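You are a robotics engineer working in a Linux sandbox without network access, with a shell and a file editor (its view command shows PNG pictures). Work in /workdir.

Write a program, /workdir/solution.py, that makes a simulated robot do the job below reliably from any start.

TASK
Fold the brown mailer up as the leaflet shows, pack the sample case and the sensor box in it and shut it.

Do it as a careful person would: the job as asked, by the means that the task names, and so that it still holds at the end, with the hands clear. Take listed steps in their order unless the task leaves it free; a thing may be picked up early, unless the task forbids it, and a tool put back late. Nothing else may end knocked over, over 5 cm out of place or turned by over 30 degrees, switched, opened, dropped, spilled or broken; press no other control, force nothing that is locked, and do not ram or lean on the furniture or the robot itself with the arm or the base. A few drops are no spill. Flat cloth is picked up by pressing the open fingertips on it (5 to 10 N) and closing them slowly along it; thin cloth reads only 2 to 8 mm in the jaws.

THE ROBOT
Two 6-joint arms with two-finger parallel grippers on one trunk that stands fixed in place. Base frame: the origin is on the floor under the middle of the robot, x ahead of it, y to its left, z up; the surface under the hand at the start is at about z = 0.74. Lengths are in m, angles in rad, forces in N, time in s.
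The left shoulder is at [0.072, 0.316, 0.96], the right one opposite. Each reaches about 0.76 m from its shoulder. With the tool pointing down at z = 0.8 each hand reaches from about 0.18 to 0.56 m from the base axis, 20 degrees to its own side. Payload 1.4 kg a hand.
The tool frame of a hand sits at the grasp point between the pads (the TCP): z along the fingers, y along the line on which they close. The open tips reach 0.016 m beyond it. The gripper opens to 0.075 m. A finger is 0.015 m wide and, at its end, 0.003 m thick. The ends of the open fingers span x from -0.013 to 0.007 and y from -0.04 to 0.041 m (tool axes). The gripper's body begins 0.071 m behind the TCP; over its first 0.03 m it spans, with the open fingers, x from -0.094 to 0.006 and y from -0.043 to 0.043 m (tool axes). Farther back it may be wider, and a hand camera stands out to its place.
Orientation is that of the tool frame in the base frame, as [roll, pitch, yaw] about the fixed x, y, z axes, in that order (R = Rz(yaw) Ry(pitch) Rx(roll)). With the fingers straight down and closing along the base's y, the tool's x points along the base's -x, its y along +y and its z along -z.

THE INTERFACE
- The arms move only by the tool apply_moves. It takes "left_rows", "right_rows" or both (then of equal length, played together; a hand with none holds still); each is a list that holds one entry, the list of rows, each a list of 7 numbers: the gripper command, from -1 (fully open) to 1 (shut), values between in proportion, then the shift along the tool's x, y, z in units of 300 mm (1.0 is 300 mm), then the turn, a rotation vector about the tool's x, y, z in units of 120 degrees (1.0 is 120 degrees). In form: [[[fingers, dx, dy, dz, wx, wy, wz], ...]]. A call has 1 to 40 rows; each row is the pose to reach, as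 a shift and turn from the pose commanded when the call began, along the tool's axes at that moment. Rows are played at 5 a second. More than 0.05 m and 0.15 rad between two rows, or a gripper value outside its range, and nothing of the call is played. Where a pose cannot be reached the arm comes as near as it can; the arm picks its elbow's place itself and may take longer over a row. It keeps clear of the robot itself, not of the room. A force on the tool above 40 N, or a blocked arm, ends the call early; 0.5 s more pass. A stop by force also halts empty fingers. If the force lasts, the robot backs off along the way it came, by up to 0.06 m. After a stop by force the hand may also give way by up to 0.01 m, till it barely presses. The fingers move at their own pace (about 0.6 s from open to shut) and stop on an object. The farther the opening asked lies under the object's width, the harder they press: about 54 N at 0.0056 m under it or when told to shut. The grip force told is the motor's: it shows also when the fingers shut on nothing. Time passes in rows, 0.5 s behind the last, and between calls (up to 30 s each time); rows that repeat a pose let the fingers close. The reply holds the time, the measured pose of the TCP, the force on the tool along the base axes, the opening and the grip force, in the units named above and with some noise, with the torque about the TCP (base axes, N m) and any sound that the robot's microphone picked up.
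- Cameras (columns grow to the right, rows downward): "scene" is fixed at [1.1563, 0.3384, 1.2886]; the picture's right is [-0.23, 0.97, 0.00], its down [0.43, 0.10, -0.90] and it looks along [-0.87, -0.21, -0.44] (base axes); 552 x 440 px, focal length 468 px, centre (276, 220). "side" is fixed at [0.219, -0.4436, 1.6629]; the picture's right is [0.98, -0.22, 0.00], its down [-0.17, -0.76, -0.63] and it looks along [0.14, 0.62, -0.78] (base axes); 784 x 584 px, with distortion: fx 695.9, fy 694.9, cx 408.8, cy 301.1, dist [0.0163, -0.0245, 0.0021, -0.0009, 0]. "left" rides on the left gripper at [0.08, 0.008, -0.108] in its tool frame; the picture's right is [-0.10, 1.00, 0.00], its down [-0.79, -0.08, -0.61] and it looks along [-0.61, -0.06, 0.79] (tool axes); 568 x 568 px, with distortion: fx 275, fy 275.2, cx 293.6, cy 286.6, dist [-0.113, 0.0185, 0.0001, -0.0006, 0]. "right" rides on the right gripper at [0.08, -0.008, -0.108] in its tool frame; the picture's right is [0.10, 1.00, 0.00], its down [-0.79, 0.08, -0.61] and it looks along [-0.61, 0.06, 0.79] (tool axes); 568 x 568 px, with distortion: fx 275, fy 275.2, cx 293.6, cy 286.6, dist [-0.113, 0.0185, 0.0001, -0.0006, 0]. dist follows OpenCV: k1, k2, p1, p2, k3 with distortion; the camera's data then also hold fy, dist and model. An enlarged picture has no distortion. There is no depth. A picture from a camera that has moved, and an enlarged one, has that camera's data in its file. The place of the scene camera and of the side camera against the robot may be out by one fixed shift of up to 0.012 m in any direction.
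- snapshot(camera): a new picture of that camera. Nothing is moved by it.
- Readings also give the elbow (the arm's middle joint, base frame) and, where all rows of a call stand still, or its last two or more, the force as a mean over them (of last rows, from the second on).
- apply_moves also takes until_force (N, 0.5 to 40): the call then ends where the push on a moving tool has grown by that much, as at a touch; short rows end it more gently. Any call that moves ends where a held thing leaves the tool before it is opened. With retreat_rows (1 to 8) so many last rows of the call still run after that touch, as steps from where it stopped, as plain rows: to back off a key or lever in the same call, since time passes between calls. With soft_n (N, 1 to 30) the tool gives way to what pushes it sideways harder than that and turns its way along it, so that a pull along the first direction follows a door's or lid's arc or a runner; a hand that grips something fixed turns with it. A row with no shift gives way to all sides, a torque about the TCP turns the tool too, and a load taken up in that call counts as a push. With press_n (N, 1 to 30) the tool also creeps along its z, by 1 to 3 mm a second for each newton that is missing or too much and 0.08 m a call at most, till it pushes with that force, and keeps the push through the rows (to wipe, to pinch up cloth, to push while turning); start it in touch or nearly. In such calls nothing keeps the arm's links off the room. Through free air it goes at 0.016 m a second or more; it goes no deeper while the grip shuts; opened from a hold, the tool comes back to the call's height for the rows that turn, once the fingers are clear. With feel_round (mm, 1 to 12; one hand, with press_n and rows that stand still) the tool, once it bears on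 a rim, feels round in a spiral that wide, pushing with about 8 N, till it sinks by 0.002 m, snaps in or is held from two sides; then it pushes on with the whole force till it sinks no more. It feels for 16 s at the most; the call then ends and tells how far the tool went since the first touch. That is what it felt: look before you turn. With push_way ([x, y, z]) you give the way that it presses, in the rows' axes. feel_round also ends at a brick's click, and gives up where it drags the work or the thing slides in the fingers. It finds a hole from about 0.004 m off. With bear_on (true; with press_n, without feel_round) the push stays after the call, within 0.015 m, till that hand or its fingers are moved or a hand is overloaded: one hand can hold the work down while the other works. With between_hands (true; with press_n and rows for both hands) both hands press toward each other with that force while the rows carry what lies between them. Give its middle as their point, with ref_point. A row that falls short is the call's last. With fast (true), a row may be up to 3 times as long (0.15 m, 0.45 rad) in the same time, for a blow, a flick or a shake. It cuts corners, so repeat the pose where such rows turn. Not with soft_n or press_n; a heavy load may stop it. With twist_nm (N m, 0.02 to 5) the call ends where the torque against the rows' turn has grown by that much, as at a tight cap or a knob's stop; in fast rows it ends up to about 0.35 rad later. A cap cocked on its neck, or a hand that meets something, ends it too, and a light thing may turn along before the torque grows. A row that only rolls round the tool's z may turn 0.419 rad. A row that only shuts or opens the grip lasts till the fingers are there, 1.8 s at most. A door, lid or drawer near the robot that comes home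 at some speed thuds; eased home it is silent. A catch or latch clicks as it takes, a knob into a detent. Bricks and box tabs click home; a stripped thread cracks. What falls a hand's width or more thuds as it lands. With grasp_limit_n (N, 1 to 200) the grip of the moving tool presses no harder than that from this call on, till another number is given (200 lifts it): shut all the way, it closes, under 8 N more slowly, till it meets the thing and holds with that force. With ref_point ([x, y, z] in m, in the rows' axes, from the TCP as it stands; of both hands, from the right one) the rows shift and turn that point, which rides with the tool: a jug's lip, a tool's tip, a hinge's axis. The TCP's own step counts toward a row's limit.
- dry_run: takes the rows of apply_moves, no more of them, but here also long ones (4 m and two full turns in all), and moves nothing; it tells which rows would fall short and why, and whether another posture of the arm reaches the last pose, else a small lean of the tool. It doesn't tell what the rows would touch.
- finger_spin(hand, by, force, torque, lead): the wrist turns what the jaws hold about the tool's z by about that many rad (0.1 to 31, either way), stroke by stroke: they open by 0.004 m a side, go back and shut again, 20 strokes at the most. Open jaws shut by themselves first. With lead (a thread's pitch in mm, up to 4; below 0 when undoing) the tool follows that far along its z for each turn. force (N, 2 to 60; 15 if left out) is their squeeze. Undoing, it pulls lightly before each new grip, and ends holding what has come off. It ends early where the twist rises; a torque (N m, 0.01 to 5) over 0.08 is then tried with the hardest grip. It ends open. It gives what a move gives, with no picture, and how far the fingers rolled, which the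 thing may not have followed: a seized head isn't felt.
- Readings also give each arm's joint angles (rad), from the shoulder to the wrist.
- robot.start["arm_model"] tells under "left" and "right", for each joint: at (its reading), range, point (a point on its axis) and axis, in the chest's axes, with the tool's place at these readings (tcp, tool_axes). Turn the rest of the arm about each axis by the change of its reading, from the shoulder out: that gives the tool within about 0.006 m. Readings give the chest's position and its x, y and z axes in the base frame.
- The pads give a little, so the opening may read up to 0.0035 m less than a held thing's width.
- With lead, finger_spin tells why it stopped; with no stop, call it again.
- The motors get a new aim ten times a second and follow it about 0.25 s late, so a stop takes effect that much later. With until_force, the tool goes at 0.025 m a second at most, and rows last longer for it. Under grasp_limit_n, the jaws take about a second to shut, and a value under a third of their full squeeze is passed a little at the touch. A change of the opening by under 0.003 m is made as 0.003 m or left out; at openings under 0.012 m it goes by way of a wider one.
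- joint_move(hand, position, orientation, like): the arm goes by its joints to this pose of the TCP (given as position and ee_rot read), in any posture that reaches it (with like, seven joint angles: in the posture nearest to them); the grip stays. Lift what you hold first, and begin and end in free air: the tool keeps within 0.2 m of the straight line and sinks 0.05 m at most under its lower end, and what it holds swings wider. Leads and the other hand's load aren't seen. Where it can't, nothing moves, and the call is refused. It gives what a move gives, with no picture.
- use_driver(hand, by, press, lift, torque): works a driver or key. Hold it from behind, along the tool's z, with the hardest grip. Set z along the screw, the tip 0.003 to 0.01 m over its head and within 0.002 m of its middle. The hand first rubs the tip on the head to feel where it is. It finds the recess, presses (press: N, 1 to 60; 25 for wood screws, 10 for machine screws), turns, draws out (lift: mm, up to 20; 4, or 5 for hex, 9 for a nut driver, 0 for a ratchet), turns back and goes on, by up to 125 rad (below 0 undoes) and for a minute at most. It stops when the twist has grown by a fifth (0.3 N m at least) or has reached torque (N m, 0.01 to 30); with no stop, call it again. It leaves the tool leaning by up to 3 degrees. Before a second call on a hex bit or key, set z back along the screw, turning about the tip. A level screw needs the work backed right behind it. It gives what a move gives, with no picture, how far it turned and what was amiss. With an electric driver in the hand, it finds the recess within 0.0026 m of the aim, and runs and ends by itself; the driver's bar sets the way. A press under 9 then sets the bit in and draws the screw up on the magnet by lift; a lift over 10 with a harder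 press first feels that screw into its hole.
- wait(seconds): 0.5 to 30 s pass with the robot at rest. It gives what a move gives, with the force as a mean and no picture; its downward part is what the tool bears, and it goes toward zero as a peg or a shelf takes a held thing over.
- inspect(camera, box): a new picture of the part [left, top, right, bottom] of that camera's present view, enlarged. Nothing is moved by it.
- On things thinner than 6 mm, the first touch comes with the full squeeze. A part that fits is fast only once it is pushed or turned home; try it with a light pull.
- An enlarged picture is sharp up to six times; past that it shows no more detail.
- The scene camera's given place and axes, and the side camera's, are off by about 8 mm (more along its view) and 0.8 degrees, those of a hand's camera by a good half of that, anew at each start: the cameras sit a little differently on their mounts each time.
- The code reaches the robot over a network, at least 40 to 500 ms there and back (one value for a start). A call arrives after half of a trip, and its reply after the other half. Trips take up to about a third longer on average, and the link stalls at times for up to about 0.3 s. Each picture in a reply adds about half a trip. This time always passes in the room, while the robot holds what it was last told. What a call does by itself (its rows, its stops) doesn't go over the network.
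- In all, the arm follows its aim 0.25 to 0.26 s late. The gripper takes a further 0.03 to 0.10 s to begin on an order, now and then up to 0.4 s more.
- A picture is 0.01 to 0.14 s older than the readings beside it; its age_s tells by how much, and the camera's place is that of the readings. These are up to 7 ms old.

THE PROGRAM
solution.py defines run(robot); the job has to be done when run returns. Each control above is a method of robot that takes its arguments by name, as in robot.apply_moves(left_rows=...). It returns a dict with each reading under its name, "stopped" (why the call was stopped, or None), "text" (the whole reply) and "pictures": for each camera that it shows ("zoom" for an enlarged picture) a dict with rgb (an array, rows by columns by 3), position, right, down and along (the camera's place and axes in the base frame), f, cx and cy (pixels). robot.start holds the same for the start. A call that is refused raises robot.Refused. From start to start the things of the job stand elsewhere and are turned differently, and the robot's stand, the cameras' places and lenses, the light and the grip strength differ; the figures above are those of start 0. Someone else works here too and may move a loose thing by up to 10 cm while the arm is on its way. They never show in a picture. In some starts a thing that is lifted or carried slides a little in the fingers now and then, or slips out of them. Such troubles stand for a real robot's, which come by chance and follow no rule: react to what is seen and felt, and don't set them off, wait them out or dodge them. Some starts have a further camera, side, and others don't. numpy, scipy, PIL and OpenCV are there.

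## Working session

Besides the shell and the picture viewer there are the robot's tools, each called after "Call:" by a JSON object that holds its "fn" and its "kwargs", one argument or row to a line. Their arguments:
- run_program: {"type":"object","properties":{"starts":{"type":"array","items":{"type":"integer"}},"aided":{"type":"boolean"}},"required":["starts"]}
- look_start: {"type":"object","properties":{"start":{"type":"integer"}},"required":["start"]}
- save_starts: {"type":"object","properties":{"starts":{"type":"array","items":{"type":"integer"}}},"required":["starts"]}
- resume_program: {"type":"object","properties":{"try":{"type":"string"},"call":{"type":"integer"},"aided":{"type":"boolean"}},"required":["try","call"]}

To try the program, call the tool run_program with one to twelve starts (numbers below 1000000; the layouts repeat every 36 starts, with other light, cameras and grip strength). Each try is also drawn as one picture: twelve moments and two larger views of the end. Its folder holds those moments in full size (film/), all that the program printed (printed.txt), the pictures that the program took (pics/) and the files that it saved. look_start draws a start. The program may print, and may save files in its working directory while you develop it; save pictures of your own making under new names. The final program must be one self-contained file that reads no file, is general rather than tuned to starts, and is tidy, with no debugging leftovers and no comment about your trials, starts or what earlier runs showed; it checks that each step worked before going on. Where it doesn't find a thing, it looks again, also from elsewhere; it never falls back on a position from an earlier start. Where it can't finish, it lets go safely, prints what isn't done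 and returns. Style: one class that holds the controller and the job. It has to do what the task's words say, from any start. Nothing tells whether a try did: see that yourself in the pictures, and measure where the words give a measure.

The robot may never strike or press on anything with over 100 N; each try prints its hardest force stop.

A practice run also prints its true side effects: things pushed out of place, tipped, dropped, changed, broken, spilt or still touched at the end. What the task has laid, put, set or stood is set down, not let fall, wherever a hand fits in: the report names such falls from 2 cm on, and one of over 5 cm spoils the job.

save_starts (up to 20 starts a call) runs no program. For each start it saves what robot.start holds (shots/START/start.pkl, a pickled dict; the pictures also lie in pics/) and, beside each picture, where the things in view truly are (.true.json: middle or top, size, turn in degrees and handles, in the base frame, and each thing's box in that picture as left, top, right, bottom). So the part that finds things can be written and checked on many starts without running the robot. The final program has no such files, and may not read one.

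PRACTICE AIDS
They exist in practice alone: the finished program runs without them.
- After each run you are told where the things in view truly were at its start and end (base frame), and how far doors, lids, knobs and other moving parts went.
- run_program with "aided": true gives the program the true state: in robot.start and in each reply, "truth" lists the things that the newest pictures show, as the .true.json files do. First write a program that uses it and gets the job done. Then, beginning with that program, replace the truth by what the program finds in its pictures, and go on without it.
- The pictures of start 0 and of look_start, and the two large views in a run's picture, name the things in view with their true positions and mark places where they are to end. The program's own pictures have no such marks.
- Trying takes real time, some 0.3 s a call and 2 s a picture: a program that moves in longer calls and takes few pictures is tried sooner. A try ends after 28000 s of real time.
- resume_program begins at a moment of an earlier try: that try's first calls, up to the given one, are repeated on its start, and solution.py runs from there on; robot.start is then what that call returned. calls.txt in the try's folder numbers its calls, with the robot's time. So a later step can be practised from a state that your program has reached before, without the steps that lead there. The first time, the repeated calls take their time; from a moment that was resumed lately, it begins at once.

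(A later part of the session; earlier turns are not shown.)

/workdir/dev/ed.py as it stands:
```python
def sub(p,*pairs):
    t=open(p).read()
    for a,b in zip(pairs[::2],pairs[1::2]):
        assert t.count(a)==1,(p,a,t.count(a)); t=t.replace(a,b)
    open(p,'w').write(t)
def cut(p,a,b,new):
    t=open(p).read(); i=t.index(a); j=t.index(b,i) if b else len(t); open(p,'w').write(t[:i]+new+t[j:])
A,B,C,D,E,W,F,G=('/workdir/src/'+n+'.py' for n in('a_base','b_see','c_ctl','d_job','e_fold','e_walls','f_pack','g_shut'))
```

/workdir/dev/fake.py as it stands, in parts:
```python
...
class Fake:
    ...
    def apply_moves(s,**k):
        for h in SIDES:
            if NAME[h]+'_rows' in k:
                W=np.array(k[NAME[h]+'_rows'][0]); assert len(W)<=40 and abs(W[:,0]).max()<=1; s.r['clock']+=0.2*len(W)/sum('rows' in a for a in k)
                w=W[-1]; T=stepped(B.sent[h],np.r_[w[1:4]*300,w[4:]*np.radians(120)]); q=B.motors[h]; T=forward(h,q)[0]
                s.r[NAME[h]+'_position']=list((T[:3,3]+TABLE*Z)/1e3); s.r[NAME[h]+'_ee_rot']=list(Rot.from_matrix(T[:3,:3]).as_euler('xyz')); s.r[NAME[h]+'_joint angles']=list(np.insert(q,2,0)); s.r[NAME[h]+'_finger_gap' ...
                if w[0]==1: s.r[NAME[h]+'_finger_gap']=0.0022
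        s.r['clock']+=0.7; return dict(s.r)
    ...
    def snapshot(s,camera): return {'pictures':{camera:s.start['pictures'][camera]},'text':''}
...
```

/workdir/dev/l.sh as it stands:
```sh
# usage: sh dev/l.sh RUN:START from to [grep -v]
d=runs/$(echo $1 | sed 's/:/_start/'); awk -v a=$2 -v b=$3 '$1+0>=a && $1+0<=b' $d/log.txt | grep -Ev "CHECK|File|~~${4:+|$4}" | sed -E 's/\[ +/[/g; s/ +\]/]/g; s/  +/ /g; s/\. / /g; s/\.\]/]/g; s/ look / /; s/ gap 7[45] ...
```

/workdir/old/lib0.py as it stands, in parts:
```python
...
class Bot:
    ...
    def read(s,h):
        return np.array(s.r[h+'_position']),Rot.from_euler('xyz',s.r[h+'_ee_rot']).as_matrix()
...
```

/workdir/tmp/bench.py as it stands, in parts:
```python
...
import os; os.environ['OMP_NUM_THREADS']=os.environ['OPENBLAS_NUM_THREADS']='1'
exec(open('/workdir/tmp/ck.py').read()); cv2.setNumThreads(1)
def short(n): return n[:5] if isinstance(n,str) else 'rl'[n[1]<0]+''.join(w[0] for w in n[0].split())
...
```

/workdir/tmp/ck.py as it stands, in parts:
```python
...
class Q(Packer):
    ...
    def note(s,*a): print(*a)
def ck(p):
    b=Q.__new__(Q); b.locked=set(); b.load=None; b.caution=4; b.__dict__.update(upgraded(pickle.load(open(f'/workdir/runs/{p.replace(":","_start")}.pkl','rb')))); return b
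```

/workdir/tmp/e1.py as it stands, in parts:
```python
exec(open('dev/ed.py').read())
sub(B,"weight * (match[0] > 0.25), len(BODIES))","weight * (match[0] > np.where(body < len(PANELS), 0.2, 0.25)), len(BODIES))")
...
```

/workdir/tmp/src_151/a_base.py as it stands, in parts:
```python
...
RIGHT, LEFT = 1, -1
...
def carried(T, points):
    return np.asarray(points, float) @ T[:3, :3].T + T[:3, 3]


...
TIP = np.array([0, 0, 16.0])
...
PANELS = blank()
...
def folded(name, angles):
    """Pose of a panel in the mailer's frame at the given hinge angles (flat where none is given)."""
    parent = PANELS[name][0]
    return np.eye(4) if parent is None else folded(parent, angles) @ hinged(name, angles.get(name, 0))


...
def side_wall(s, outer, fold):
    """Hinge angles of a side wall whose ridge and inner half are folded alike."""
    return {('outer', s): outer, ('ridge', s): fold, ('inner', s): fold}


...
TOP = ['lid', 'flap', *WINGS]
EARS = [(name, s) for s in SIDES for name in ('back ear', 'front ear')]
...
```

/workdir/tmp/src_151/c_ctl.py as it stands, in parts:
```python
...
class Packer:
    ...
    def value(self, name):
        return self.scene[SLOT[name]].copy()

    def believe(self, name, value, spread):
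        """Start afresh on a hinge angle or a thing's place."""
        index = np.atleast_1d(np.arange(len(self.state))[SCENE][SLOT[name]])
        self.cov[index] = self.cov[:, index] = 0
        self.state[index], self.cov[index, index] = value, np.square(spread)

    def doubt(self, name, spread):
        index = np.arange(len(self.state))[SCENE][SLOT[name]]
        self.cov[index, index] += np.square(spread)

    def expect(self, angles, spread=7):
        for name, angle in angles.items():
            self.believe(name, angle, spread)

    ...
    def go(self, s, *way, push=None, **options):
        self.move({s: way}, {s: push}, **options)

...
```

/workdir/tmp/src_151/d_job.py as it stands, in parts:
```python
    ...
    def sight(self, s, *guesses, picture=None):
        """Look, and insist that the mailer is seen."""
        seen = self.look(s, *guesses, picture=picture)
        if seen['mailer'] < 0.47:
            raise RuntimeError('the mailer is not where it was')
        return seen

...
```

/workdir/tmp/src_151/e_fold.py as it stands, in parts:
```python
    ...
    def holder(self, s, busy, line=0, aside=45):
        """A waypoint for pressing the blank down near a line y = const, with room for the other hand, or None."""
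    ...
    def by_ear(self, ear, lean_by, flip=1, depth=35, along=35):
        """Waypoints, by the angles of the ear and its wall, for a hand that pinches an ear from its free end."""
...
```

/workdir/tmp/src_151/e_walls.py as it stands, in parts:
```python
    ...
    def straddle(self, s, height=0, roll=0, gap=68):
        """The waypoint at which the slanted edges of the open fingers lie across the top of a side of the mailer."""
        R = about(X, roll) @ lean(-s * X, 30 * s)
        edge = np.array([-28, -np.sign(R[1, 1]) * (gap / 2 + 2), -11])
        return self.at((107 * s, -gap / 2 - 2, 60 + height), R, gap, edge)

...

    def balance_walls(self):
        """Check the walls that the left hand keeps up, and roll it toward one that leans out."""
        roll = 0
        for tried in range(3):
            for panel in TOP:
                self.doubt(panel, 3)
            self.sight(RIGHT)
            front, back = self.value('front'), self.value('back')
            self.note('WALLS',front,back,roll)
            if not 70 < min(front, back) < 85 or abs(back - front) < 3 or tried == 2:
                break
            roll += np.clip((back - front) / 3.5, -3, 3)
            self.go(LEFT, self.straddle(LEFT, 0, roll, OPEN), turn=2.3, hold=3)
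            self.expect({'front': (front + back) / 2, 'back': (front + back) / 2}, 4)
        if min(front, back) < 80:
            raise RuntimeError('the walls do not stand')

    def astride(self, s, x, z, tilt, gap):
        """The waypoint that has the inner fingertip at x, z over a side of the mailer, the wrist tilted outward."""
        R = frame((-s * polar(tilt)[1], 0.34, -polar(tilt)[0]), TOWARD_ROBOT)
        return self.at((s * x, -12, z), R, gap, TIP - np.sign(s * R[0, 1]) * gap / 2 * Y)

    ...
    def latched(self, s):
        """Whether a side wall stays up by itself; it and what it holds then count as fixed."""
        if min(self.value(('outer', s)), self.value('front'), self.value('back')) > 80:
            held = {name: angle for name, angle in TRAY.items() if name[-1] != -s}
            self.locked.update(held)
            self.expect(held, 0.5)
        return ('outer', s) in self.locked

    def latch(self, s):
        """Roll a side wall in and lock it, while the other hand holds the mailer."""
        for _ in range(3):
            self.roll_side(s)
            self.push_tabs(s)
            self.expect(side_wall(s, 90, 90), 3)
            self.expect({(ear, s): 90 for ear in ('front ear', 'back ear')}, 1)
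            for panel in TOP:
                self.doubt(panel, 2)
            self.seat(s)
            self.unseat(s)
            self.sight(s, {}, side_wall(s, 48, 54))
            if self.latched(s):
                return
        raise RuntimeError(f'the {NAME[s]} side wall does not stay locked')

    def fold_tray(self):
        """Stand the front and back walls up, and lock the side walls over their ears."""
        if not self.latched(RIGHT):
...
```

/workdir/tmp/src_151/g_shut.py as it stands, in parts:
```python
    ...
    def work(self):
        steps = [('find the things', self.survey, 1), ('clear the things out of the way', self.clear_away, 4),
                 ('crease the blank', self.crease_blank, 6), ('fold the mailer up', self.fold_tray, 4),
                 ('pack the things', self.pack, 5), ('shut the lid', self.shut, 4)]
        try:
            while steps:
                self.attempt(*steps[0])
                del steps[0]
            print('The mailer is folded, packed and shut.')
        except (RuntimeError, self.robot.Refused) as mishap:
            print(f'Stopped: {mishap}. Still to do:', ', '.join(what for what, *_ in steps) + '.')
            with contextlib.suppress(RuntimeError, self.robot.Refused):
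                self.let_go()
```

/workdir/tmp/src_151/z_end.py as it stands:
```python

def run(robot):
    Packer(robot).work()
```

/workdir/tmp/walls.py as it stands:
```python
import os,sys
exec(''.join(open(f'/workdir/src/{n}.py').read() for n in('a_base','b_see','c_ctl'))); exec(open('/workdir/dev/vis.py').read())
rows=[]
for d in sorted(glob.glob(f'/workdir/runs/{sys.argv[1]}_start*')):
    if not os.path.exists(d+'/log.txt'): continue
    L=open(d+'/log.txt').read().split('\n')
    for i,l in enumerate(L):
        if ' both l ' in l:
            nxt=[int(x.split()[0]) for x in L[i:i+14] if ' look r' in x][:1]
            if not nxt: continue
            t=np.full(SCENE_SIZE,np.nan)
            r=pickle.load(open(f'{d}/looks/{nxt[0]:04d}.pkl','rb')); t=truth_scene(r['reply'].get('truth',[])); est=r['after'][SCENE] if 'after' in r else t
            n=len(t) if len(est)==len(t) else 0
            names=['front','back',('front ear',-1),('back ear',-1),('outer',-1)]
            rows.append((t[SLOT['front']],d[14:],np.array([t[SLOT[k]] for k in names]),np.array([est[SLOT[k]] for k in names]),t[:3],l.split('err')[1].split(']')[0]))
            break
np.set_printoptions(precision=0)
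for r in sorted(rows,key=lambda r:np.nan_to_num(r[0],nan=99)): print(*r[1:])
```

```bash
cd /workdir; sed -i "s|            if not nxt: continue|            if not nxt or not os.path.exists(f'{d}/looks/{nxt[0]:04d}.pkl'): continue|" tmp/walls.py; python3 tmp/walls.py '1[3-5][0-9]'; sh dev/l.sh 150:217 218 270 | cut -c1-170
```

```text
131_start125 [84. 91. 84. 95. 36.] [84. 91. 84. 93. 63.] [382. -11. -91.]  [-12.3  -2.5   2.6
135_start157 [85. 89. 84. 90. 36.] [85. 89. 84. 88. 45.] [360. -10. -93.]  [ 0.4 -4.9 -2.7
148_start184 [85. 89. 84. 90. 36.] [86. 90. 84. 88. 44.] [363. -12. -92.]  [-1.4 -3.5 -1.5
150_start1068 [85. 90. 85. 89. 34.] [85. 90. 84. 87. 51.] [361. -13. -92.]  [ 3.1 -7.8  0.4
142_start204 [86. 89. 84. 89. 34.] [86. 89. 84. 88. 42.] [366.  -7. -90.]  [-2.6 -1.   1. 
150_start240 [86. 88. 86. 90. 36.] [85. 89. 87. 89. 48.] [363.  -9. -91.]  [ 1.  -2.3  0.5
150_start239 [86. 89. 85. 89. 36.] [86. 90. 85. 88. 46.] [362.  -6. -92.]  [-0.7 -5.2 -0.9
134_start145 [86. 88. 85. 90. 36.] [86. 89. 85. 88. 45.] [364.  -5. -91.]  [-1.9 -1.2 -0.4
137_start1068 [86. 90. 86. 93. 35.] [86. 90. 87. 91. 48.] [361. -10. -91.]  [ 2.3 -5.9  0.7
142_start203 [86. 88. 61. 64.  9.] [86. 89. 94. 73. 25.] [362. -10. -91.]  [-5.   0.8 -3.1
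134_start169 [86. 90. 84. 89. 35.] [86. 90. 83. 87. 51.] [364.  -7. -91.]  [-1.7 -4.8 -1.9
142_start190 [86. 87. 90. 86. 36.] [87. 88. 90. 84. 41.] [363. -14. -91.]  [ 1.9 -6.4  4.6
134_start148 [86. 89. 86. 90. 36.] [87. 90. 85. 88. 50.] [365.  -8. -91.]  [-2.2 -3.7 -1.3
131_start137 [86. 90. 86. 91. 36.] [87. 90. 86. 88. 48.] [362.  -9. -92.]  [-1.   0.   1.4
149_start184 [86. 90. 87. 93. 36.] [87. 90. 87. 92. 41.] [362. -11. -92.]  [-1.5 -2.7 -1.7
150_start220 [87. 89. 87. 90. 37.] [87. 90. 88. 89. 41.] [364.  -6. -91.]  [ 1.7 -4.6 -1.5
137_start1104 [87. 87. 86. 92. 36.] [87. 88. 88. 91. 47.] [362. -10. -92.]  [ 3.3 -1.   1.6
141_start1068 [87. 88. 88. 87. 36.] [87. 89. 88. 86. 39.] [364. -16. -91.]  [ 4.1 -4.4 -0.6
135_start146 [87. 91. 89. 96. 37.] [87. 91. 89. 93. 49.] [370. -10. -91.]  [ 2.1 -7.5 -0.9
134_start168 [87. 89. 87. 88. 36.] [87. 90. 87. 86. 49.] [362. -10. -91.]  [ 1.9 -6.   0. 
150_start241 [87. 88. 86. 90. 36.] [88. 88. 87. 88. 43.] [363.  -9. -91.]  [-0.   0.6 -1.3
131_start133 [87. 91. 88. 89. 36.] [87. 91. 88. 86. 48.] [363.  -9. -90.]  [ 1.5 -6.8 -2.2
135_start158 [87. 90. 89. 96. 36.] [87. 91. 89. 94. 51.] [364.  -8. -92.]  [ 2.7 -8.1 -1.3
150_start219 [88. 90. 88. 91. 36.] [88. 90. 88. 88. 52.] [362. -11. -92.]  [ 1.6 -2.6  1. 
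142_start207 [88. 90. 89. 90. 37.] [88. 90. 89. 88. 50.] [366.  -9. -90.]  [ 1.2 -3.6 -0.3
131_start135 [88. 88. 86. 90. 37.] [88. 89. 87. 88. 47.] [365.  -6. -92.]  [0.6 1.8 0.2
134_start167 [88. 90. 89. 98. 36.] [88. 91. 89. 96. 44.] [362.  -4. -90.]  [ 1.9 -2.6 -0.4
134_start171 [88. 90. 89. 94. 37.] [88. 90. 89. 92. 46.] [366.  -9. -91.]  [ 1.3 -1.9 -0.2
134_start147 [ 88.  89.  89. 100.  37.] [89. 90. 89. 98. 43.] [364. -13. -92.]  [ 2.7 -2.4  1.6
135_start153 [88. 89. 89. 94. 37.] [88. 89. 89. 92. 49.] [361.  -8. -91.]  [ 1.7 -4.7 -0.8
142_start200 [88. 89. 86. 90. 37.] [88. 89. 87. 89. 46.] [369.  -4. -90.]  [-2.   0.8 -2.6
134_start142 [88. 88. 87. 94. 37.] [88. 89. 87. 93. 48.] [368. -12. -91.]  [2.  1.1 1.7
135_start155 [88. 90. 89. 96. 36.] [89. 90. 88. 95. 44.] [365.  -8. -92.]  [ 1.4 -3.9 -2. 
135_start151 [88. 89. 91. 96. 38.] [88. 90. 91. 94. 46.] [365. -10. -90.]  [ 3.9 -4.7 -1.2
135_start154 [88. 90. 90. 97. 36.] [88. 90. 89. 96. 45.] [360. -15. -92.]  [ 2.3 -4.1  3.8
150_start243 [88. 89. 87. 90. 37.] [89. 89. 88. 89. 46.] [364.  -7. -92.]  [-0.1  0.4 -0.7
131_start126 [88. 89. 89. 98. 37.] [89. 90. 89. 97. 51.] [364. -10. -92.]  [3.  1.9 1.1
142_start181 [88. 88. 87. 89. 37.] [89. 89. 89. 88. 47.] [367.  -8. -91.]  [ 1.9 -0.2 -2.1
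131_start140 [89. 89. 90. 93. 37.] [89. 89. 90. 91. 51.] [366.  -6. -91.]  [-1.8  0.7  0.5
142_start183 [89. 89. 89. 91. 37.] [89. 89. 89. 87. 51.] [364. -11. -91.]  [ 1.7 -0.1  1.7
142_start195 [89. 89. 88. 92. 37.] [89. 90. 89. 90. 48.] [362.  -8. -91.]  [ 3.3 -4.   0.9
131_start138 [89. 89. 89. 99. 37.] [89. 90. 89. 97. 46.] [367. -10. -91.]  [ 0.7 -1.6 -0.5
150_start217 [89. 88. 88. 95. 37.] [88. 90. 90. 94. 46.] [365.  -5. -91.]  [ 0.9  0.5 -2.5
131_start134 [89. 89. 89. 96. 37.] [89. 90. 89. 95. 46.] [370.  -5. -87.]  [ 1.7 -1.9 -1.4
135_start149 [89. 87. 92. 92. 37.] [89. 88. 93. 91. 45.] [365. -11. -91.]  [ 2.7 -3.2  0.5
135_start150 [89. 89. 89. 98. 37.] [90. 90. 89. 97. 46.] [364. -11. -92.]  [ 4.1 -1.9  2.7
142_start212 [89. 88. 89. 91. 36.] [89. 89. 89. 90. 43.] [368.  -9. -90.]  [-2.6  1.1  0.9
135_start156 [89. 89. 89. 98. 37.] [89. 90. 90. 97. 47.] [362.  -9. -92.]  [1.8 2.  1.5
142_start180 [89. 89. 89. 96. 36.] [89. 89. 89. 94. 46.] [360. -11. -92.]  [-1.3 -0.4  2.2
150_start250 [89. 88. 89. 95. 37.] [89. 89. 90. 94. 45.] [367. -11. -91.]  [1.5 3.1 3.3
131_start136 [89. 87. 88. 95. 36.] [89. 88. 89. 94. 42.] [364.  -9. -90.]  [3.  2.6 2.8
150_start224 [89. 88. 89. 93. 37.] [90. 89. 90. 92. 42.] [370.  -9. -92.]  [-2.1  2.3 -0.4
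150_start248 [89. 88. 92. 97. 38.] [90. 89. 92. 96. 46.] [361. -11. -92.]  [3.5 2.8 2.3
134_start178 [90. 89. 89. 97. 37.] [90. 89. 90. 96. 47.] [372. -12. -92.]  [3.3 0.  3.1
131_start139 [90. 88. 89. 98. 37.] [90. 88. 89. 97. 43.] [363. -10. -92.]  [ 0.6  2.2 -1.6
134_start141 [90. 88. 88. 98. 37.] [90. 89. 88. 97. 44.] [366.  -8. -91.]  [2.  1.3 0.7
134_start176 [90. 89. 89. 98. 37.] [90. 90. 89. 97. 44.] [365.  -9. -91.]  [ 0.7 -0.2  3.5
135_start144 [ 90.  88.  89. 100.  36.] [90. 89. 89. 99. 45.] [363. -10. -91.]  [2.1 0.7 2.3
135_start214 [90. 88. 94. 98. 37.] [90. 89. 94. 97. 50.] [364. -12. -91.]  [1.  5.3 3.6
131_start129 [90. 86. 87. 99. 37.] [90. 88. 88. 97. 44.] [364. -13. -90.]  [5.9 2.4 2.3
142_start188 [90. 88. 89. 95. 36.] [90. 89. 90. 94. 41.] [368. -11. -92.]  [-0.9  4.4  4.6
131_start116 [91. 86. 87. 92. 37.] [91. 87. 88. 91. 45.] [371.  -6. -89.]  [1.3 4.9 0.3
150_start226 [91. 86. 89. 94. 36.] [91. 88. 88. 93. 46.] [363. -10. -90.]  [3.4 1.4 1.3
134_start152 [92. 86. 88. 96. 36.] [92. 87. 87. 95. 46.] [369. -11. -92.]  [-0.2  8.2  3.7
218 TIGHT ['right'] {'limit': 9}
219 ANEW right [-2.5 5 21]
221 r 0.80 d[3.1 -1.6 0] box[368.1 -4.9 -89.5] e[1.1 0.1 0.5] rfe=89(-) ro=41!46(0.6) rr=10!5(-) ri=16!12(0.8) lo=47!34(0.9)
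223 pinch r err [-0.6 -0.6 -0.8] gap 2.0 rbe:75 ro:46 rr:5 ri:12 lo:34
224 top r err [2.9 -0.8 1.5] gap 2.0 back:92 rbe:91 ro:46 rr:5 ri:12 lbe:88 lo:34
225 both l err [0.9 0.5 -2.5] gap 68.3 back:92 rbe:91 ro:46 rr:5 ri:12 lbe:94 lo:36
229 r 0.77 d[-0.5 4.7 0.1] box[366.6 -5.6 -91] e[1.6 -0.6 0] front=88(0.9) back=90(1.0) rfe=85(0.7) rbe=87(0.9) rr=10!5(-) ri
229 WALLS 88.24 89.55 0
229 == latch 1
231 r 0.80 d[0.8 0.5 -0] box[367 -4.8 -91.2] e[2 0.2 -0.2] ro=46(0.8) rr=10!5(-) ri=16!11(0.7) lo=47!37(-)
234 upright r err [9.3 -2.9 -5.8] gap 50.7 box[365 -5 -91] rfe:90 rbe:90 ro:90 rr:18 ri:22 lo:37
235 level r err [-1.1 -3.5 -2.4] gap 51.1 rfe:90 rbe:90 ro:90 rr:70 ri:23 lo:37
237 ridge r err [-1 -4.8 -4.2] gap 51.9 rfe:90 rbe:90 ro:90 rr:99 ri:23 lo:36
238 past r err [-9.8 -1.1 -2.9] gap 36.4 rfe:90 ro:89 rr:98 ri:32 lo:36
239 deep r err [-6.2 -1.7 -3.1] gap 39.5 rfe:90 ro:89 rr:98 ri:52 lo:36
241 grip 9.0 19.5
242 > heard: click, click
242 24 r err [1.6 1.7 -11] gap 9.2 rfe:90 ro:90 rr:81 ri:100 lo:37
242 [-3.8, 3.9, 18.5] 17.9 14.98
248 seat r err [1.9 -4.7 -0.7] gap 63.7 rfe:90 rbe:90 ro:90 rr:94 ri:86 lo:36
248 [-1.6, -1.6, 31.2]
251 r 0.85 d[-0.4 0.7 0.2] box[366.4 -5.1 -91.2] e[1.4 -0.1 -0.2] rfe=90(-) rbe=90(-) ro=90(-) rr=90!93(0.9) ri=90(-) lfe=90!
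254 seat r err [3.1 -5.3 -0.4] gap 63.7 rr:94 ri:86 lfe:85 lo:36
254 [-2.6, -1.7, 32.7]
257 == latch -1
259 l 0.80 d[-0.6 0.8 0.2] box[366.7 -5.7 -91] e[0.7 -0.7 0] rr=94(0.5) ri=86(0.8) lo=36(0.9)
262 upright l err [-8.5 -3.8 -6.3] gap 50.8 lbe:90 lo:90 lr:15 li:21
263 level l err [-0.4 -4.9 -2.6] gap 51.1 lbe:90 lo:90 lr:64 li:24
265 ridge l err [1 -6.9 -6.3] gap 51.8 lbe:90 lo:90 lr:99 li:23
266 past l err [9.2 -2.5 -3] gap 36.1 lbe:90 lo:88 lr:98 li:32
267 deep l err [6.9 -1.7 -2.6] gap 39.1 lbe:90 lo:89 lr:98 li:52
269 grip 9.0 19.4
270 > heard: click, click
270 24 l err [-1.2 -1.4 -7.6] gap 9.2 lbe:90 lo:90 lr:81 li:100
270 [-4.3, -4.6, 19.3] 18.1 18.41
```

```bash
cd /workdir; cat > tmp/probe2.py <<'Q'
import numpy as np
from scipy.spatial.transform import Rotation
def run(robot):
    def show(tag,r):
        seen={}
        for cam in ('left','right'):
            for t in robot.snapshot(camera=cam).get('truth',[]): seen[t['name'].replace('brown mailer ','')]=t
        print(tag,[round(seen[k]['now'],1) if k in seen else None for k in ('front wall','back wall','left front ear','left back ear','left outer wall')],seen['brown mailer']['centre'],seen['brown mailer']['yaw'],r['left_position'],r['left_force'])
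    r=robot.start; show('start',r)
    for k in range(5):
        R=Rotation.from_euler('xyz',r['left_ee_rot']).as_matrix()
        d=R.T@np.array([0,-4.,0])/300
        r=robot.apply_moves(left_rows=[[[-1,*d.tolist(),0,0,0]]*3]); show(4*(k+1),r)
Q
cp tmp/probe2.py solution.py
```

```text
(no output)
```

Call:
{"fn": "resume_program", "kwargs": {
  "try": "151_start254",
  "call": 236,
  "aided": true
}}

```text
start 254: the program ran to its end; ended at 538 s after 17 calls; force stops 1, the hardest at 40 N; side effects: mailer left front ear is still touched; mailer left back ear is still touched; mailer left inner is still touched; picture: runs/158_start254/film.png
truly, at the start (base frame, m): brown mailer middle [0.328, 0.041, 0.741], turned -80.0 degrees; sample case middle [0.575, 0.309, 0.749], turned 44.0 degrees; brown mailer inside top [0.332, 0.042, 0.743], turned -80.0 degrees; sensor box middle [0.513, -0.152, 0.75], turned -106.0 degrees; brown mailer left inner wall middle [0.29, 0.25, 0.741], turned to 0.0 degrees (shut 90.0, open 0.0); brown mailer right inner wall middle [0.366, -0.167, 0.741], turned to 0.0 degrees (shut 90.0, open 0.0); brown mailer left wall top middle [0.296, 0.215, 0.741], turned to 0.0 degrees (shut 90.0, open 0.0); brown mailer right wall top middle [0.36, -0.133, 0.741], turned to 0.0 degrees (shut 90.0, open 0.0); brown mailer left outer wall middle [0.302, 0.18, 0.741], turned to 0.0 degrees (shut 90.0, open 0.0); brown mailer right front ear middle [0.256, -0.109, 0.741], turned to -0.0 degrees (shut 90.0, open 0.0); brown mailer left front ear middle [0.207, 0.156, 0.741], turned to -0.0 degrees (shut 90.0, open 0.0); brown mailer right outer wall middle [0.353, -0.097, 0.741], turned to 0.0 degrees (shut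 90.0, open 0.0); brown mailer left back ear middle [0.4, 0.192, 0.741], turned to 0.0 degrees (shut 90.0, open 0.0)
truly, at the end (base frame, m): brown mailer middle [0.364, -0.013, 0.741], turned -94.0 degrees; sample case middle [0.454, 0.39, 0.749], turned 29.0 degrees; brown mailer inside top [0.368, -0.013, 0.743], turned -94.0 degrees; sensor box middle [0.456, -0.396, 0.75], turned -120.0 degrees; brown mailer left front ear middle [0.329, 0.098, 0.778], turned to 84.9 degrees (shut 90.0, open 0.0); brown mailer left back ear middle [0.407, 0.086, 0.772], turned to 96.3 degrees (shut 90.0, open 0.0); brown mailer right lid wing middle [0.417, -0.139, 0.873], turned to 0.0 degrees (shut 90.0, open 0.0); brown mailer left outer wall middle [0.374, 0.122, 0.76], turned to 34.9 degrees (shut 90.0, open 0.0); brown mailer left wall top middle [0.377, 0.151, 0.781], turned to 3.2 degrees (shut 90.0, open 0.0); brown mailer right inner wall middle [0.35, -0.188, 0.819], turned to 10.3 degrees (shut 90.0, open 0.0); brown mailer left lid wing middle [0.435, 0.103, 0.873], turned to -0.0 degrees (shut 90.0, open 0.0); brown mailer left inner wall middle [0.378, 0.174, 0.807], turned to 10.8 degrees (shut 90.0, open 0.0); brown mailer front wall middle [0.291, -0.007, 0.773], turned to 78.3 degrees (shut 90.0, open 0.0); brown mailer back wall middle [0.429, -0.018, 0.774], turned to 91.9 degrees (shut 90.0, open 0.0); brown mailer right wall top middle [0.352, -0.17, 0.789], turned to 4.6 degrees (shut 90.0, open 0.0); brown mailer lid middle [0.426, -0.018, 0.871], turned to -0.4 degrees (shut 90.0, open 0.0)
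truly, parts that move: brown mailer left inner wall turns from 90 (shut) to 0 (open) degrees: 0 at the start, 0 to 10.8 on the way, 10.8 at the end; brown mailer right inner wall turns from 90 (shut) to 0 (open) degrees: 0 at the start, 0 to 10.3 on the way, 10.3 at the end; brown mailer left wall top turns from 90 (shut) to 0 (open) degrees: 0 at the start, 0 to 3.2 on the way, 3.2 at the end; brown mailer right wall top turns from 90 (shut) to 0 (open) degrees: 0 at the start, 0 to 4.6 on the way, 4.6 at the end; brown mailer left outer wall turns from 90 (shut) to 0 (open) degrees: 0 at the start, 0 to 34.9 on the way, 34.9 at the end; brown mailer right front ear turns from 90 (shut) to 0 (open) degrees: -0 at the start, -0 to -0 on the way, -0 at the end; brown mailer left front ear turns from 90 (shut) to 0 (open) degrees: -0 at the start, -0 to 85 on the way, 84.9 at the end; brown mailer right outer wall turns from 90 (shut) to 0 (open) degrees: 0 at the start, 0 to 0 on the way, 0 at the end
start [83.1, 90.8, 84.2, 94.4, 34.8] [0.364, -0.013, 0.742] -94.0 [0.356, 0.0676, 0.8031] [-6.3, -0.4, 30.2]
4 [82.7, 91.2, 84.2, 94.3, 34.6] [0.364, -0.013, 0.741] -94.0 [0.3555, 0.0671, 0.8031] [-6.6, 1.0, 30.8]
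8 [82.0, 92.0, 84.4, 94.1, 34.4] [0.364, -0.013, 0.741] -94.0 [0.3538, 0.0653, 0.803] [-5.7, 3.7, 32.5]
12 [81.9, 92.0, 84.5, 94.2, 34.4] [0.364, -0.013, 0.741] -94.0 [0.3546, 0.0641, 0.8033] [-7.8, 6.3, 34.2]
16 [81.9, 92.0, 84.7, 94.3, 34.5] [0.364, -0.013, 0.741] -94.0 [0.3551, 0.0633, 0.8039] [-8.6, 9.5, 36.1]
20 [78.3, 91.9, 84.9, 96.3, 34.9] [0.364, -0.013, 0.741] -94.0 [0.3598, 0.0603, 0.8136] [-2.6, 0.9, 6.5]
```

```bash
cd /workdir; cp tmp/final_151.py solution.py
```

```text
(no output)
```

```bash
cd /workdir; cat > tmp/probe2.py <<'Q'
import numpy as np
from scipy.spatial.transform import Rotation
def run(robot):
    def show(tag,r):
        seen={}
        for cam in ('left','right'):
            for t in robot.snapshot(camera=cam).get('truth',[]): seen[t['name'].replace('brown mailer ','')]=t
        print(tag,[round(seen[k]['now'],1) if k in seen else None for k in ('front wall','back wall','left front ear','left back ear','left outer wall')],seen['brown mailer']['centre'],r['left_position'],r['left_force'],r['left_finger_gap'],r['left_finger_force'])
    r=robot.start; show('start',r)
    for gap,roll,y in ((71,0,0),(68,0,0),(68,1,0),(72,0,0),(72,0,3),(75,0,0)):
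        R=Rotation.from_euler('xyz',r['left_ee_rot']).as_matrix()
        w=R.T@np.array([0,-roll,0])/120; d=R.T@np.array([y,0,0])/300
        r=robot.apply_moves(left_rows=[[[1-2*gap/75,*d.tolist(),*w.tolist()]]*3]); show((gap,roll,y),r)
Q
cp tmp/probe2.py solution.py
```

```text
(no output)
```

Call:
{"fn": "resume_program", "kwargs": {
  "try": "151_start254",
  "call": 236,
  "aided": true
}}

```text
start 254: the program ran to its end; ended at 540 s after 20 calls; force stops 0; side effects: mailer left front ear is still touched; mailer left back ear is still touched; mailer left inner is still touched; picture: runs/159_start254/film.png
truly, at the start (base frame, m): brown mailer middle [0.328, 0.041, 0.741], turned -80.0 degrees; sample case middle [0.575, 0.309, 0.749], turned 44.0 degrees; brown mailer inside top [0.332, 0.042, 0.743], turned -80.0 degrees; sensor box middle [0.513, -0.152, 0.75], turned -106.0 degrees; brown mailer left inner wall middle [0.29, 0.25, 0.741], turned to 0.0 degrees (shut 90.0, open 0.0); brown mailer right inner wall middle [0.366, -0.167, 0.741], turned to 0.0 degrees (shut 90.0, open 0.0); brown mailer left wall top middle [0.296, 0.215, 0.741], turned to 0.0 degrees (shut 90.0, open 0.0); brown mailer right wall top middle [0.36, -0.133, 0.741], turned to 0.0 degrees (shut 90.0, open 0.0); brown mailer left outer wall middle [0.302, 0.18, 0.741], turned to 0.0 degrees (shut 90.0, open 0.0); brown mailer right front ear middle [0.256, -0.109, 0.741], turned to -0.0 degrees (shut 90.0, open 0.0); brown mailer left front ear middle [0.207, 0.156, 0.741], turned to -0.0 degrees (shut 90.0, open 0.0); brown mailer right outer wall middle [0.353, -0.097, 0.741], turned to 0.0 degrees (shut 90.0, open 0.0); brown mailer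 left back ear middle [0.4, 0.192, 0.741], turned to 0.0 degrees (shut 90.0, open 0.0)
truly, at the end (base frame, m): brown mailer middle [0.364, -0.013, 0.742], turned -94.0 degrees; sample case middle [0.454, 0.39, 0.749], turned 29.0 degrees; brown mailer inside top [0.368, -0.013, 0.743], turned -94.0 degrees; sensor box middle [0.456, -0.396, 0.75], turned -120.0 degrees; brown mailer left front ear middle [0.331, 0.098, 0.776], turned to 83.3 degrees (shut 90.0, open 0.0); brown mailer left back ear middle [0.408, 0.087, 0.773], turned to 94.4 degrees (shut 90.0, open 0.0); brown mailer right lid wing middle [0.421, -0.139, 0.873], turned to 0.0 degrees (shut 90.0, open 0.0); brown mailer left outer wall middle [0.374, 0.122, 0.76], turned to 34.9 degrees (shut 90.0, open 0.0); brown mailer left wall top middle [0.376, 0.151, 0.781], turned to 3.2 degrees (shut 90.0, open 0.0); brown mailer right inner wall middle [0.35, -0.189, 0.819], turned to 10.3 degrees (shut 90.0, open 0.0); brown mailer left lid wing middle [0.44, 0.103, 0.873], turned to -0.0 degrees (shut 90.0, open 0.0); brown mailer left inner wall middle [0.378, 0.175, 0.807], turned to 10.8 degrees (shut 90.0, open 0.0); brown mailer front wall middle [0.293, -0.008, 0.774], turned to 82.8 degrees (shut 90.0, open 0.0); brown mailer back wall middle [0.43, -0.018, 0.774], turned to 89.7 degrees (shut 90.0, open 0.0); brown mailer right wall top middle [0.352, -0.17, 0.789], turned to 4.6 degrees (shut 90.0, open 0.0); brown mailer lid middle [0.431, -0.018, 0.871], turned to 0.1 degrees (shut 90.0, open 0.0)
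truly, parts that move: brown mailer left inner wall turns from 90 (shut) to 0 (open) degrees: 0 at the start, 0 to 10.8 on the way, 10.8 at the end; brown mailer right inner wall turns from 90 (shut) to 0 (open) degrees: 0 at the start, 0 to 10.3 on the way, 10.3 at the end; brown mailer left wall top turns from 90 (shut) to 0 (open) degrees: 0 at the start, 0 to 3.2 on the way, 3.2 at the end; brown mailer right wall top turns from 90 (shut) to 0 (open) degrees: 0 at the start, 0 to 4.6 on the way, 4.6 at the end; brown mailer left outer wall turns from 90 (shut) to 0 (open) degrees: 0 at the start, 0 to 34.9 on the way, 34.9 at the end; brown mailer right front ear turns from 90 (shut) to 0 (open) degrees: -0 at the start, -0 to -0 on the way, -0 at the end; brown mailer left front ear turns from 90 (shut) to 0 (open) degrees: -0 at the start, -0 to 84.2 on the way, 83.3 at the end; brown mailer right outer wall turns from 90 (shut) to 0 (open) degrees: 0 at the start, 0 to 0 on the way, 0 at the end
start [83.1, 90.8, 84.2, 94.4, 34.8] [0.364, -0.013, 0.742] [0.356, 0.0676, 0.8031] [-6.3, -0.4, 30.2] 0.0745 0.1
(71, 0, 0) [85.0, 92.0, 83.3, 93.4, 34.4] [0.364, -0.013, 0.742] [0.3562, 0.0677, 0.8024] [-4.3, -0.1, 29.2] 0.071 0.0
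(68, 0, 0) [86.2, 92.0, 82.2, 93.4, 34.4] [0.364, -0.013, 0.741] [0.3577, 0.0675, 0.8022] [-4.2, 0.1, 29.1] 0.0675 0.1
(68, 1, 0) [86.4, 92.0, 82.2, 93.4, 34.4] [0.364, -0.013, 0.742] [0.3579, 0.0674, 0.8022] [1.4, -0.5, 29.2] 0.0675 0.1
(72, 0, 0) [84.1, 90.4, 83.0, 94.1, 34.8] [0.364, -0.013, 0.742] [0.3574, 0.0671, 0.8033] [-1.9, 0.3, 29.7] 0.0714 0.0
(72, 0, 3) [84.1, 90.4, 83.0, 94.0, 34.8] [0.364, -0.013, 0.742] [0.3574, 0.0673, 0.8032] [-5.3, -0.1, 31.3] 0.0714 0.0
(75, 0, 0) [82.8, 89.7, 83.4, 94.4, 34.9] [0.364, -0.013, 0.742] [0.3572, 0.0672, 0.8037] [-3.8, -0.7, 29.6] 0.0737 0.0
```

```bash
cd /workdir; cp tmp/final_151.py solution.py
```

```text
(no output)
```

```bash
cd /workdir; cat > tmp/com.py <<'Q'
exec(open('/workdir/src/a_base.py').read())
def com(ang):
    m=0;c=np.zeros(3)
    for n,(_,_,_,o) in PANELS.items():
        M=cv2.moments(np.array(o,'f4')); a=M['m00']; c+=a*carried(folded(n,ang),(M['m10']/a,M['m01']/a,1.5)); m+=a
    return c/m
for front,outer in ((0,0),(18,0),(18,48),(52,48),(52,15)):
    print(front,outer,[(b,round(com({'front':front,'back':b,**dict.fromkeys(EARS,66),('outer',1):outer,('outer',-1):outer})[1]-66.5,1)) for b in (0,20,25,30,36,40,45,50,55)])
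Q
python3 tmp/com.py; for r in 131:125 135:157 148:184 150:1068 142:184; do echo == $r; grep -E "WALLS|MISHAP|click| grip |== latch" runs/${r%:*}_start${r#*:}/log.txt | head -8 | cut -c1-120; done; grep -h -A12 "MISHAP" runs/1[34][0-9]_start*/log.txt | grep -oE "back=[0-9!]+" | tr '\n' ' '
```

```text
0 0 [(0, np.float64(0.7)), (20, np.float64(-2.8)), (25, np.float64(-4.6)), (30, np.float64(-6.7)), (36, np.float64(-9.7)), (40, np.float64(-12.0)), (45, np.float64(-15.0)), (50, np.float64(-18.4)), (55, np.float64(-21.9))]
18 0 [(0, np.float64(1.3)), (20, np.float64(-2.2)), (25, np.float64(-4.0)), (30, np.float64(-6.1)), (36, np.float64(-9.1)), (40, np.float64(-11.4)), (45, np.float64(-14.4)), (50, np.float64(-17.8)), (55, np.float64(-21.4))]
18 48 [(0, np.float64(1.3)), (20, np.float64(-2.2)), (25, np.float64(-4.0)), (30, np.float64(-6.1)), (36, np.float64(-9.1)), (40, np.float64(-11.4)), (45, np.float64(-14.4)), (50, np.float64(-17.8)), (55, np.float64(-21.4))]
52 48 [(0, np.float64(3.2)), (20, np.float64(-0.2)), (25, np.float64(-2.0)), (30, np.float64(-4.2)), (36, np.float64(-7.2)), (40, np.float64(-9.4)), (45, np.float64(-12.5)), (50, np.float64(-15.8)), (55, np.float64(-19.4))]
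52 15 [(0, np.float64(3.2)), (20, np.float64(-0.2)), (25, np.float64(-2.0)), (30, np.float64(-4.2)), (36, np.float64(-7.2)), (40, np.float64(-9.4)), (45, np.float64(-12.5)), (50, np.float64(-15.8)), (55, np.float64(-19.4))]
== 131:125
110 MISHAP the back ear does not stay up ['f', 'crease_blank', 'place_blank', 'f', 'crease']
183 MISHAP a hand met something: stopped in row 5 (right hand): the arm was blocked (hand on something outside); the com
233 MISHAP a hand met something: stopped in row 5 (right hand): the arm was blocked (hand on something outside); the com
409 MISHAP a hand met something: stopped in row 6 (right hand): the force on the tool passed its limit at 40 N (the read
479 == latch 1
494 grip 8.9 17.2
499    > heard: click, click
518 == latch -1
== 135:157
252 == latch 1
264 grip 8.6 41.7
267 grip 9.0 18.7
268    > heard: click, click
283 == latch -1
295 grip 8.9 20.2
296    > heard: click, click
== 148:184
314 WALLS 85.58 89.55 0
314 == latch 1
329 grip 16.5 15.0
333 grip 8.9 20.1
334    > heard: click, click
352 == latch -1
367 grip 8.9 19.1
368    > heard: click, click
== 150:1068
183 MISHAP the mailer is not where it was ['f', 'fold_tray', 'f', 'crease', 'sight']
266 WALLS 85.37 89.86 0
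266 == latch 1
278 grip 8.6 30.6
281 grip 8.9 18.9
282    > heard: click, click
297 == latch -1
309 grip 8.6 35.9
== 142:184
114 MISHAP injected ['f', 'crease_blank', 'ease_off', 'go', 'move', 'play']
232 MISHAP injected ['f', 'fold_tray', 'f', 'stand_walls', 'crank', 'face', 'travel', 'go', 'move', 'play']
264 MISHAP the back wall is out of reach ['f', 'fold_tray', 'crease_wall', 'crank', 'crease_wall', 'crank']
302 MISHAP cannot find the mailer ['find_mailer']
340 MISHAP cannot find the mailer ['find_mailer']
back=101 back=90 back=85 back=2 back=4!87 back=17 back=13!87 back=21 back=18 back=17 back=23 back=0 back=30 back=44 back=41 back=35 back=41 back=36 back=21 back=19 back=20 
```

```bash
cd /workdir; python3 - <<'Q'
exec(open('dev/ed.py').read())
cut(W,"    def balance_walls(self):","    def astride(",'''    def balance_walls(self):
        """Check the walls that the left hand keeps up; where one leans out, narrow the fingers and roll toward it."""
        roll = 0
        for least in (85, 83, 0):
            for panel in TOP:
                self.doubt(panel, 3)
            self.sight(RIGHT)
            front, back = self.value('front'), self.value('back')
            self.note('WALLS',front,back,roll)
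            if not 70 < min(front, back) < least:
                break
            roll += np.clip((back - front) / 4, -2.5, 2.5)
            self.go(LEFT, self.straddle(LEFT, 0, roll, 71), turn=2.3, hold=3)
            self.expect({'front': (front + back) / 2, 'back': (front + back) / 2}, 4)
        if min(front, back) < 80:
            raise RuntimeError('the walls do not stand')

''')
sub(W,"""            if self.latched(s):
                return
""","""            if self.latched(s):
                return
            if not self.locked:
                self.expect({'front': 78, 'back': 78}, 8)
                self.balance_walls()
""")
sub(G,"self.fold_tray, 4)","self.fold_tray, 6)")
Q
cat tmp/ck.py; cat > tmp/lev.py <<'Q'
exec(open('/workdir/tmp/ck.py').read())
b=ck(glob.glob('/workdir/runs/150_start217/stand_walls*.pkl')[0][14:-4].replace('_start',':'))
b.believe('mailer',(392,-15,-88),1); b.expect({'front':52,'back':36,'tilt':36,**dict.fromkeys(EARS,66),**side_wall(1,49,48),**side_wall(-1,45,8)})
pinch=b.by_ear(('back ear',RIGHT),20)
for tilt in (36,0):
  b.believe('tilt',tilt,1)
  for line in (-98,0):
    h=b.holder(LEFT,[pinch(75),pinch(91,88)],line=line)
    print(tilt,line,h and (carried(np.linalg.inv(b.box)@h[0],TIP),(np.linalg.inv(b.box)@h[0])[:3,2]))
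Q
python3 tmp/lev.py
```

```text
import sys
exec(''.join(open(f'/workdir/src/{n}.py').read() for n in('a_base','b_see','c_ctl','d_job','e_fold','e_walls','f_pack','g_shut'))); exec(open('/workdir/dev/vis.py').read())
class Q(Packer):
    tell=True
    def note(s,*a): print(*a)
def ck(p):
    b=Q.__new__(Q); b.locked=set(); b.load=None; b.caution=4; b.__dict__.update(upgraded(pickle.load(open(f'/workdir/runs/{p.replace(":","_start")}.pkl','rb')))); return b
36 -98 (array([  0.  , -45.  ,   5.39]), array([ 0.34, -0.01, -0.94]))
36 0 (array([-45.  ,   0.  ,   4.22]), array([ 0.17, -0.01, -0.98]))
0 -98 (array([-45.  , -45.  ,   5.39]), array([ 0.34, -0.01, -0.94]))
0 0 (array([-45.  ,   0.  ,   5.39]), array([ 0.34, -0.01, -0.94]))
```

```bash
cd /workdir && ls && cmp solution.py tmp/final_151.py && echo same && wc -l src/*.py solution.py && cat dev/mk.sh dev/final.sh && diff -r src tmp/src_151
```

```text
__pycache__
dev
old
pics
runs
shots
solution.py
src
start0
tmp
same
   357 src/a_base.py
   284 src/b_see.py
   515 src/c_ctl.py
   320 src/d_job.py
   294 src/e_fold.py
   297 src/e_walls.py
   144 src/f_pack.py
   190 src/g_shut.py
     3 src/z_end.py
  2337 solution.py
  4741 total
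# usage: sh dev/mk.sh "run/checkpoint" "stage()" ...
F=$1; shift
(echo "import os; os.environ['OMP_NUM_THREADS']=os.environ['OPENBLAS_NUM_THREADS']='1'"; cat src/[a-y]_*.py src/z_end.py dev/harness.py dev/exp.py) > solution.py
python3 - "$F" "$@" >> solution.py <<'Q'
import sys; print('FROM=%r; STAGES=%r'%(sys.argv[1],sys.argv[2:]))
Q
python3 -m py_compile solution.py
[ -n "$F" ] && python3 -c "import pickle;print('resume at call',pickle.load(open('/workdir/runs/$F.pkl','rb'))['n'])"
true
python3 - <<'Q'
import glob,re
parts=[''.join(l for l in open(f) if not re.match(r'\s*self\.(note|rep|peek|tell|mishap)\b',l)).strip('\n') for f in sorted(glob.glob('/workdir/src/[a-z]_*.py'))]
text=parts[0]
for p in parts[1:]: text+=('\n\n' if p.startswith(' ') else '\n\n\n')+p
open('/workdir/solution.py','w').write(text+'\n')
Q
python3 -m py_compile solution.py && wc -l solution.py
diff -r src/e_walls.py tmp/src_151/e_walls.py
158c158
<         """Check the walls that the left hand keeps up; where one leans out, narrow the fingers and roll toward it."""
---
>         """Check the walls that the left hand keeps up, and roll it toward one that leans out."""
160c160
<         for least in (85, 83, 0):
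---
>         for tried in range(3):
166c166
<             if not 70 < min(front, back) < least:
---
>             if not 70 < min(front, back) < 85 or abs(back - front) < 3 or tried == 2:
168,169c168,169
<             roll += np.clip((back - front) / 4, -2.5, 2.5)
<             self.go(LEFT, self.straddle(LEFT, 0, roll, 71), turn=2.3, hold=3)
---
>             roll += np.clip((back - front) / 3.5, -3, 3)
>             self.go(LEFT, self.straddle(LEFT, 0, roll, OPEN), turn=2.3, hold=3)
267,269d266
<             if not self.locked:
<                 self.expect({'front': 78, 'back': 78}, 8)
<                 self.balance_walls()
diff -r src/g_shut.py tmp/src_151/g_shut.py
180c180
<                  ('crease the blank', self.crease_blank, 6), ('fold the mailer up', self.fold_tray, 6),
---
>                  ('crease the blank', self.crease_blank, 6), ('fold the mailer up', self.fold_tray, 4),
```

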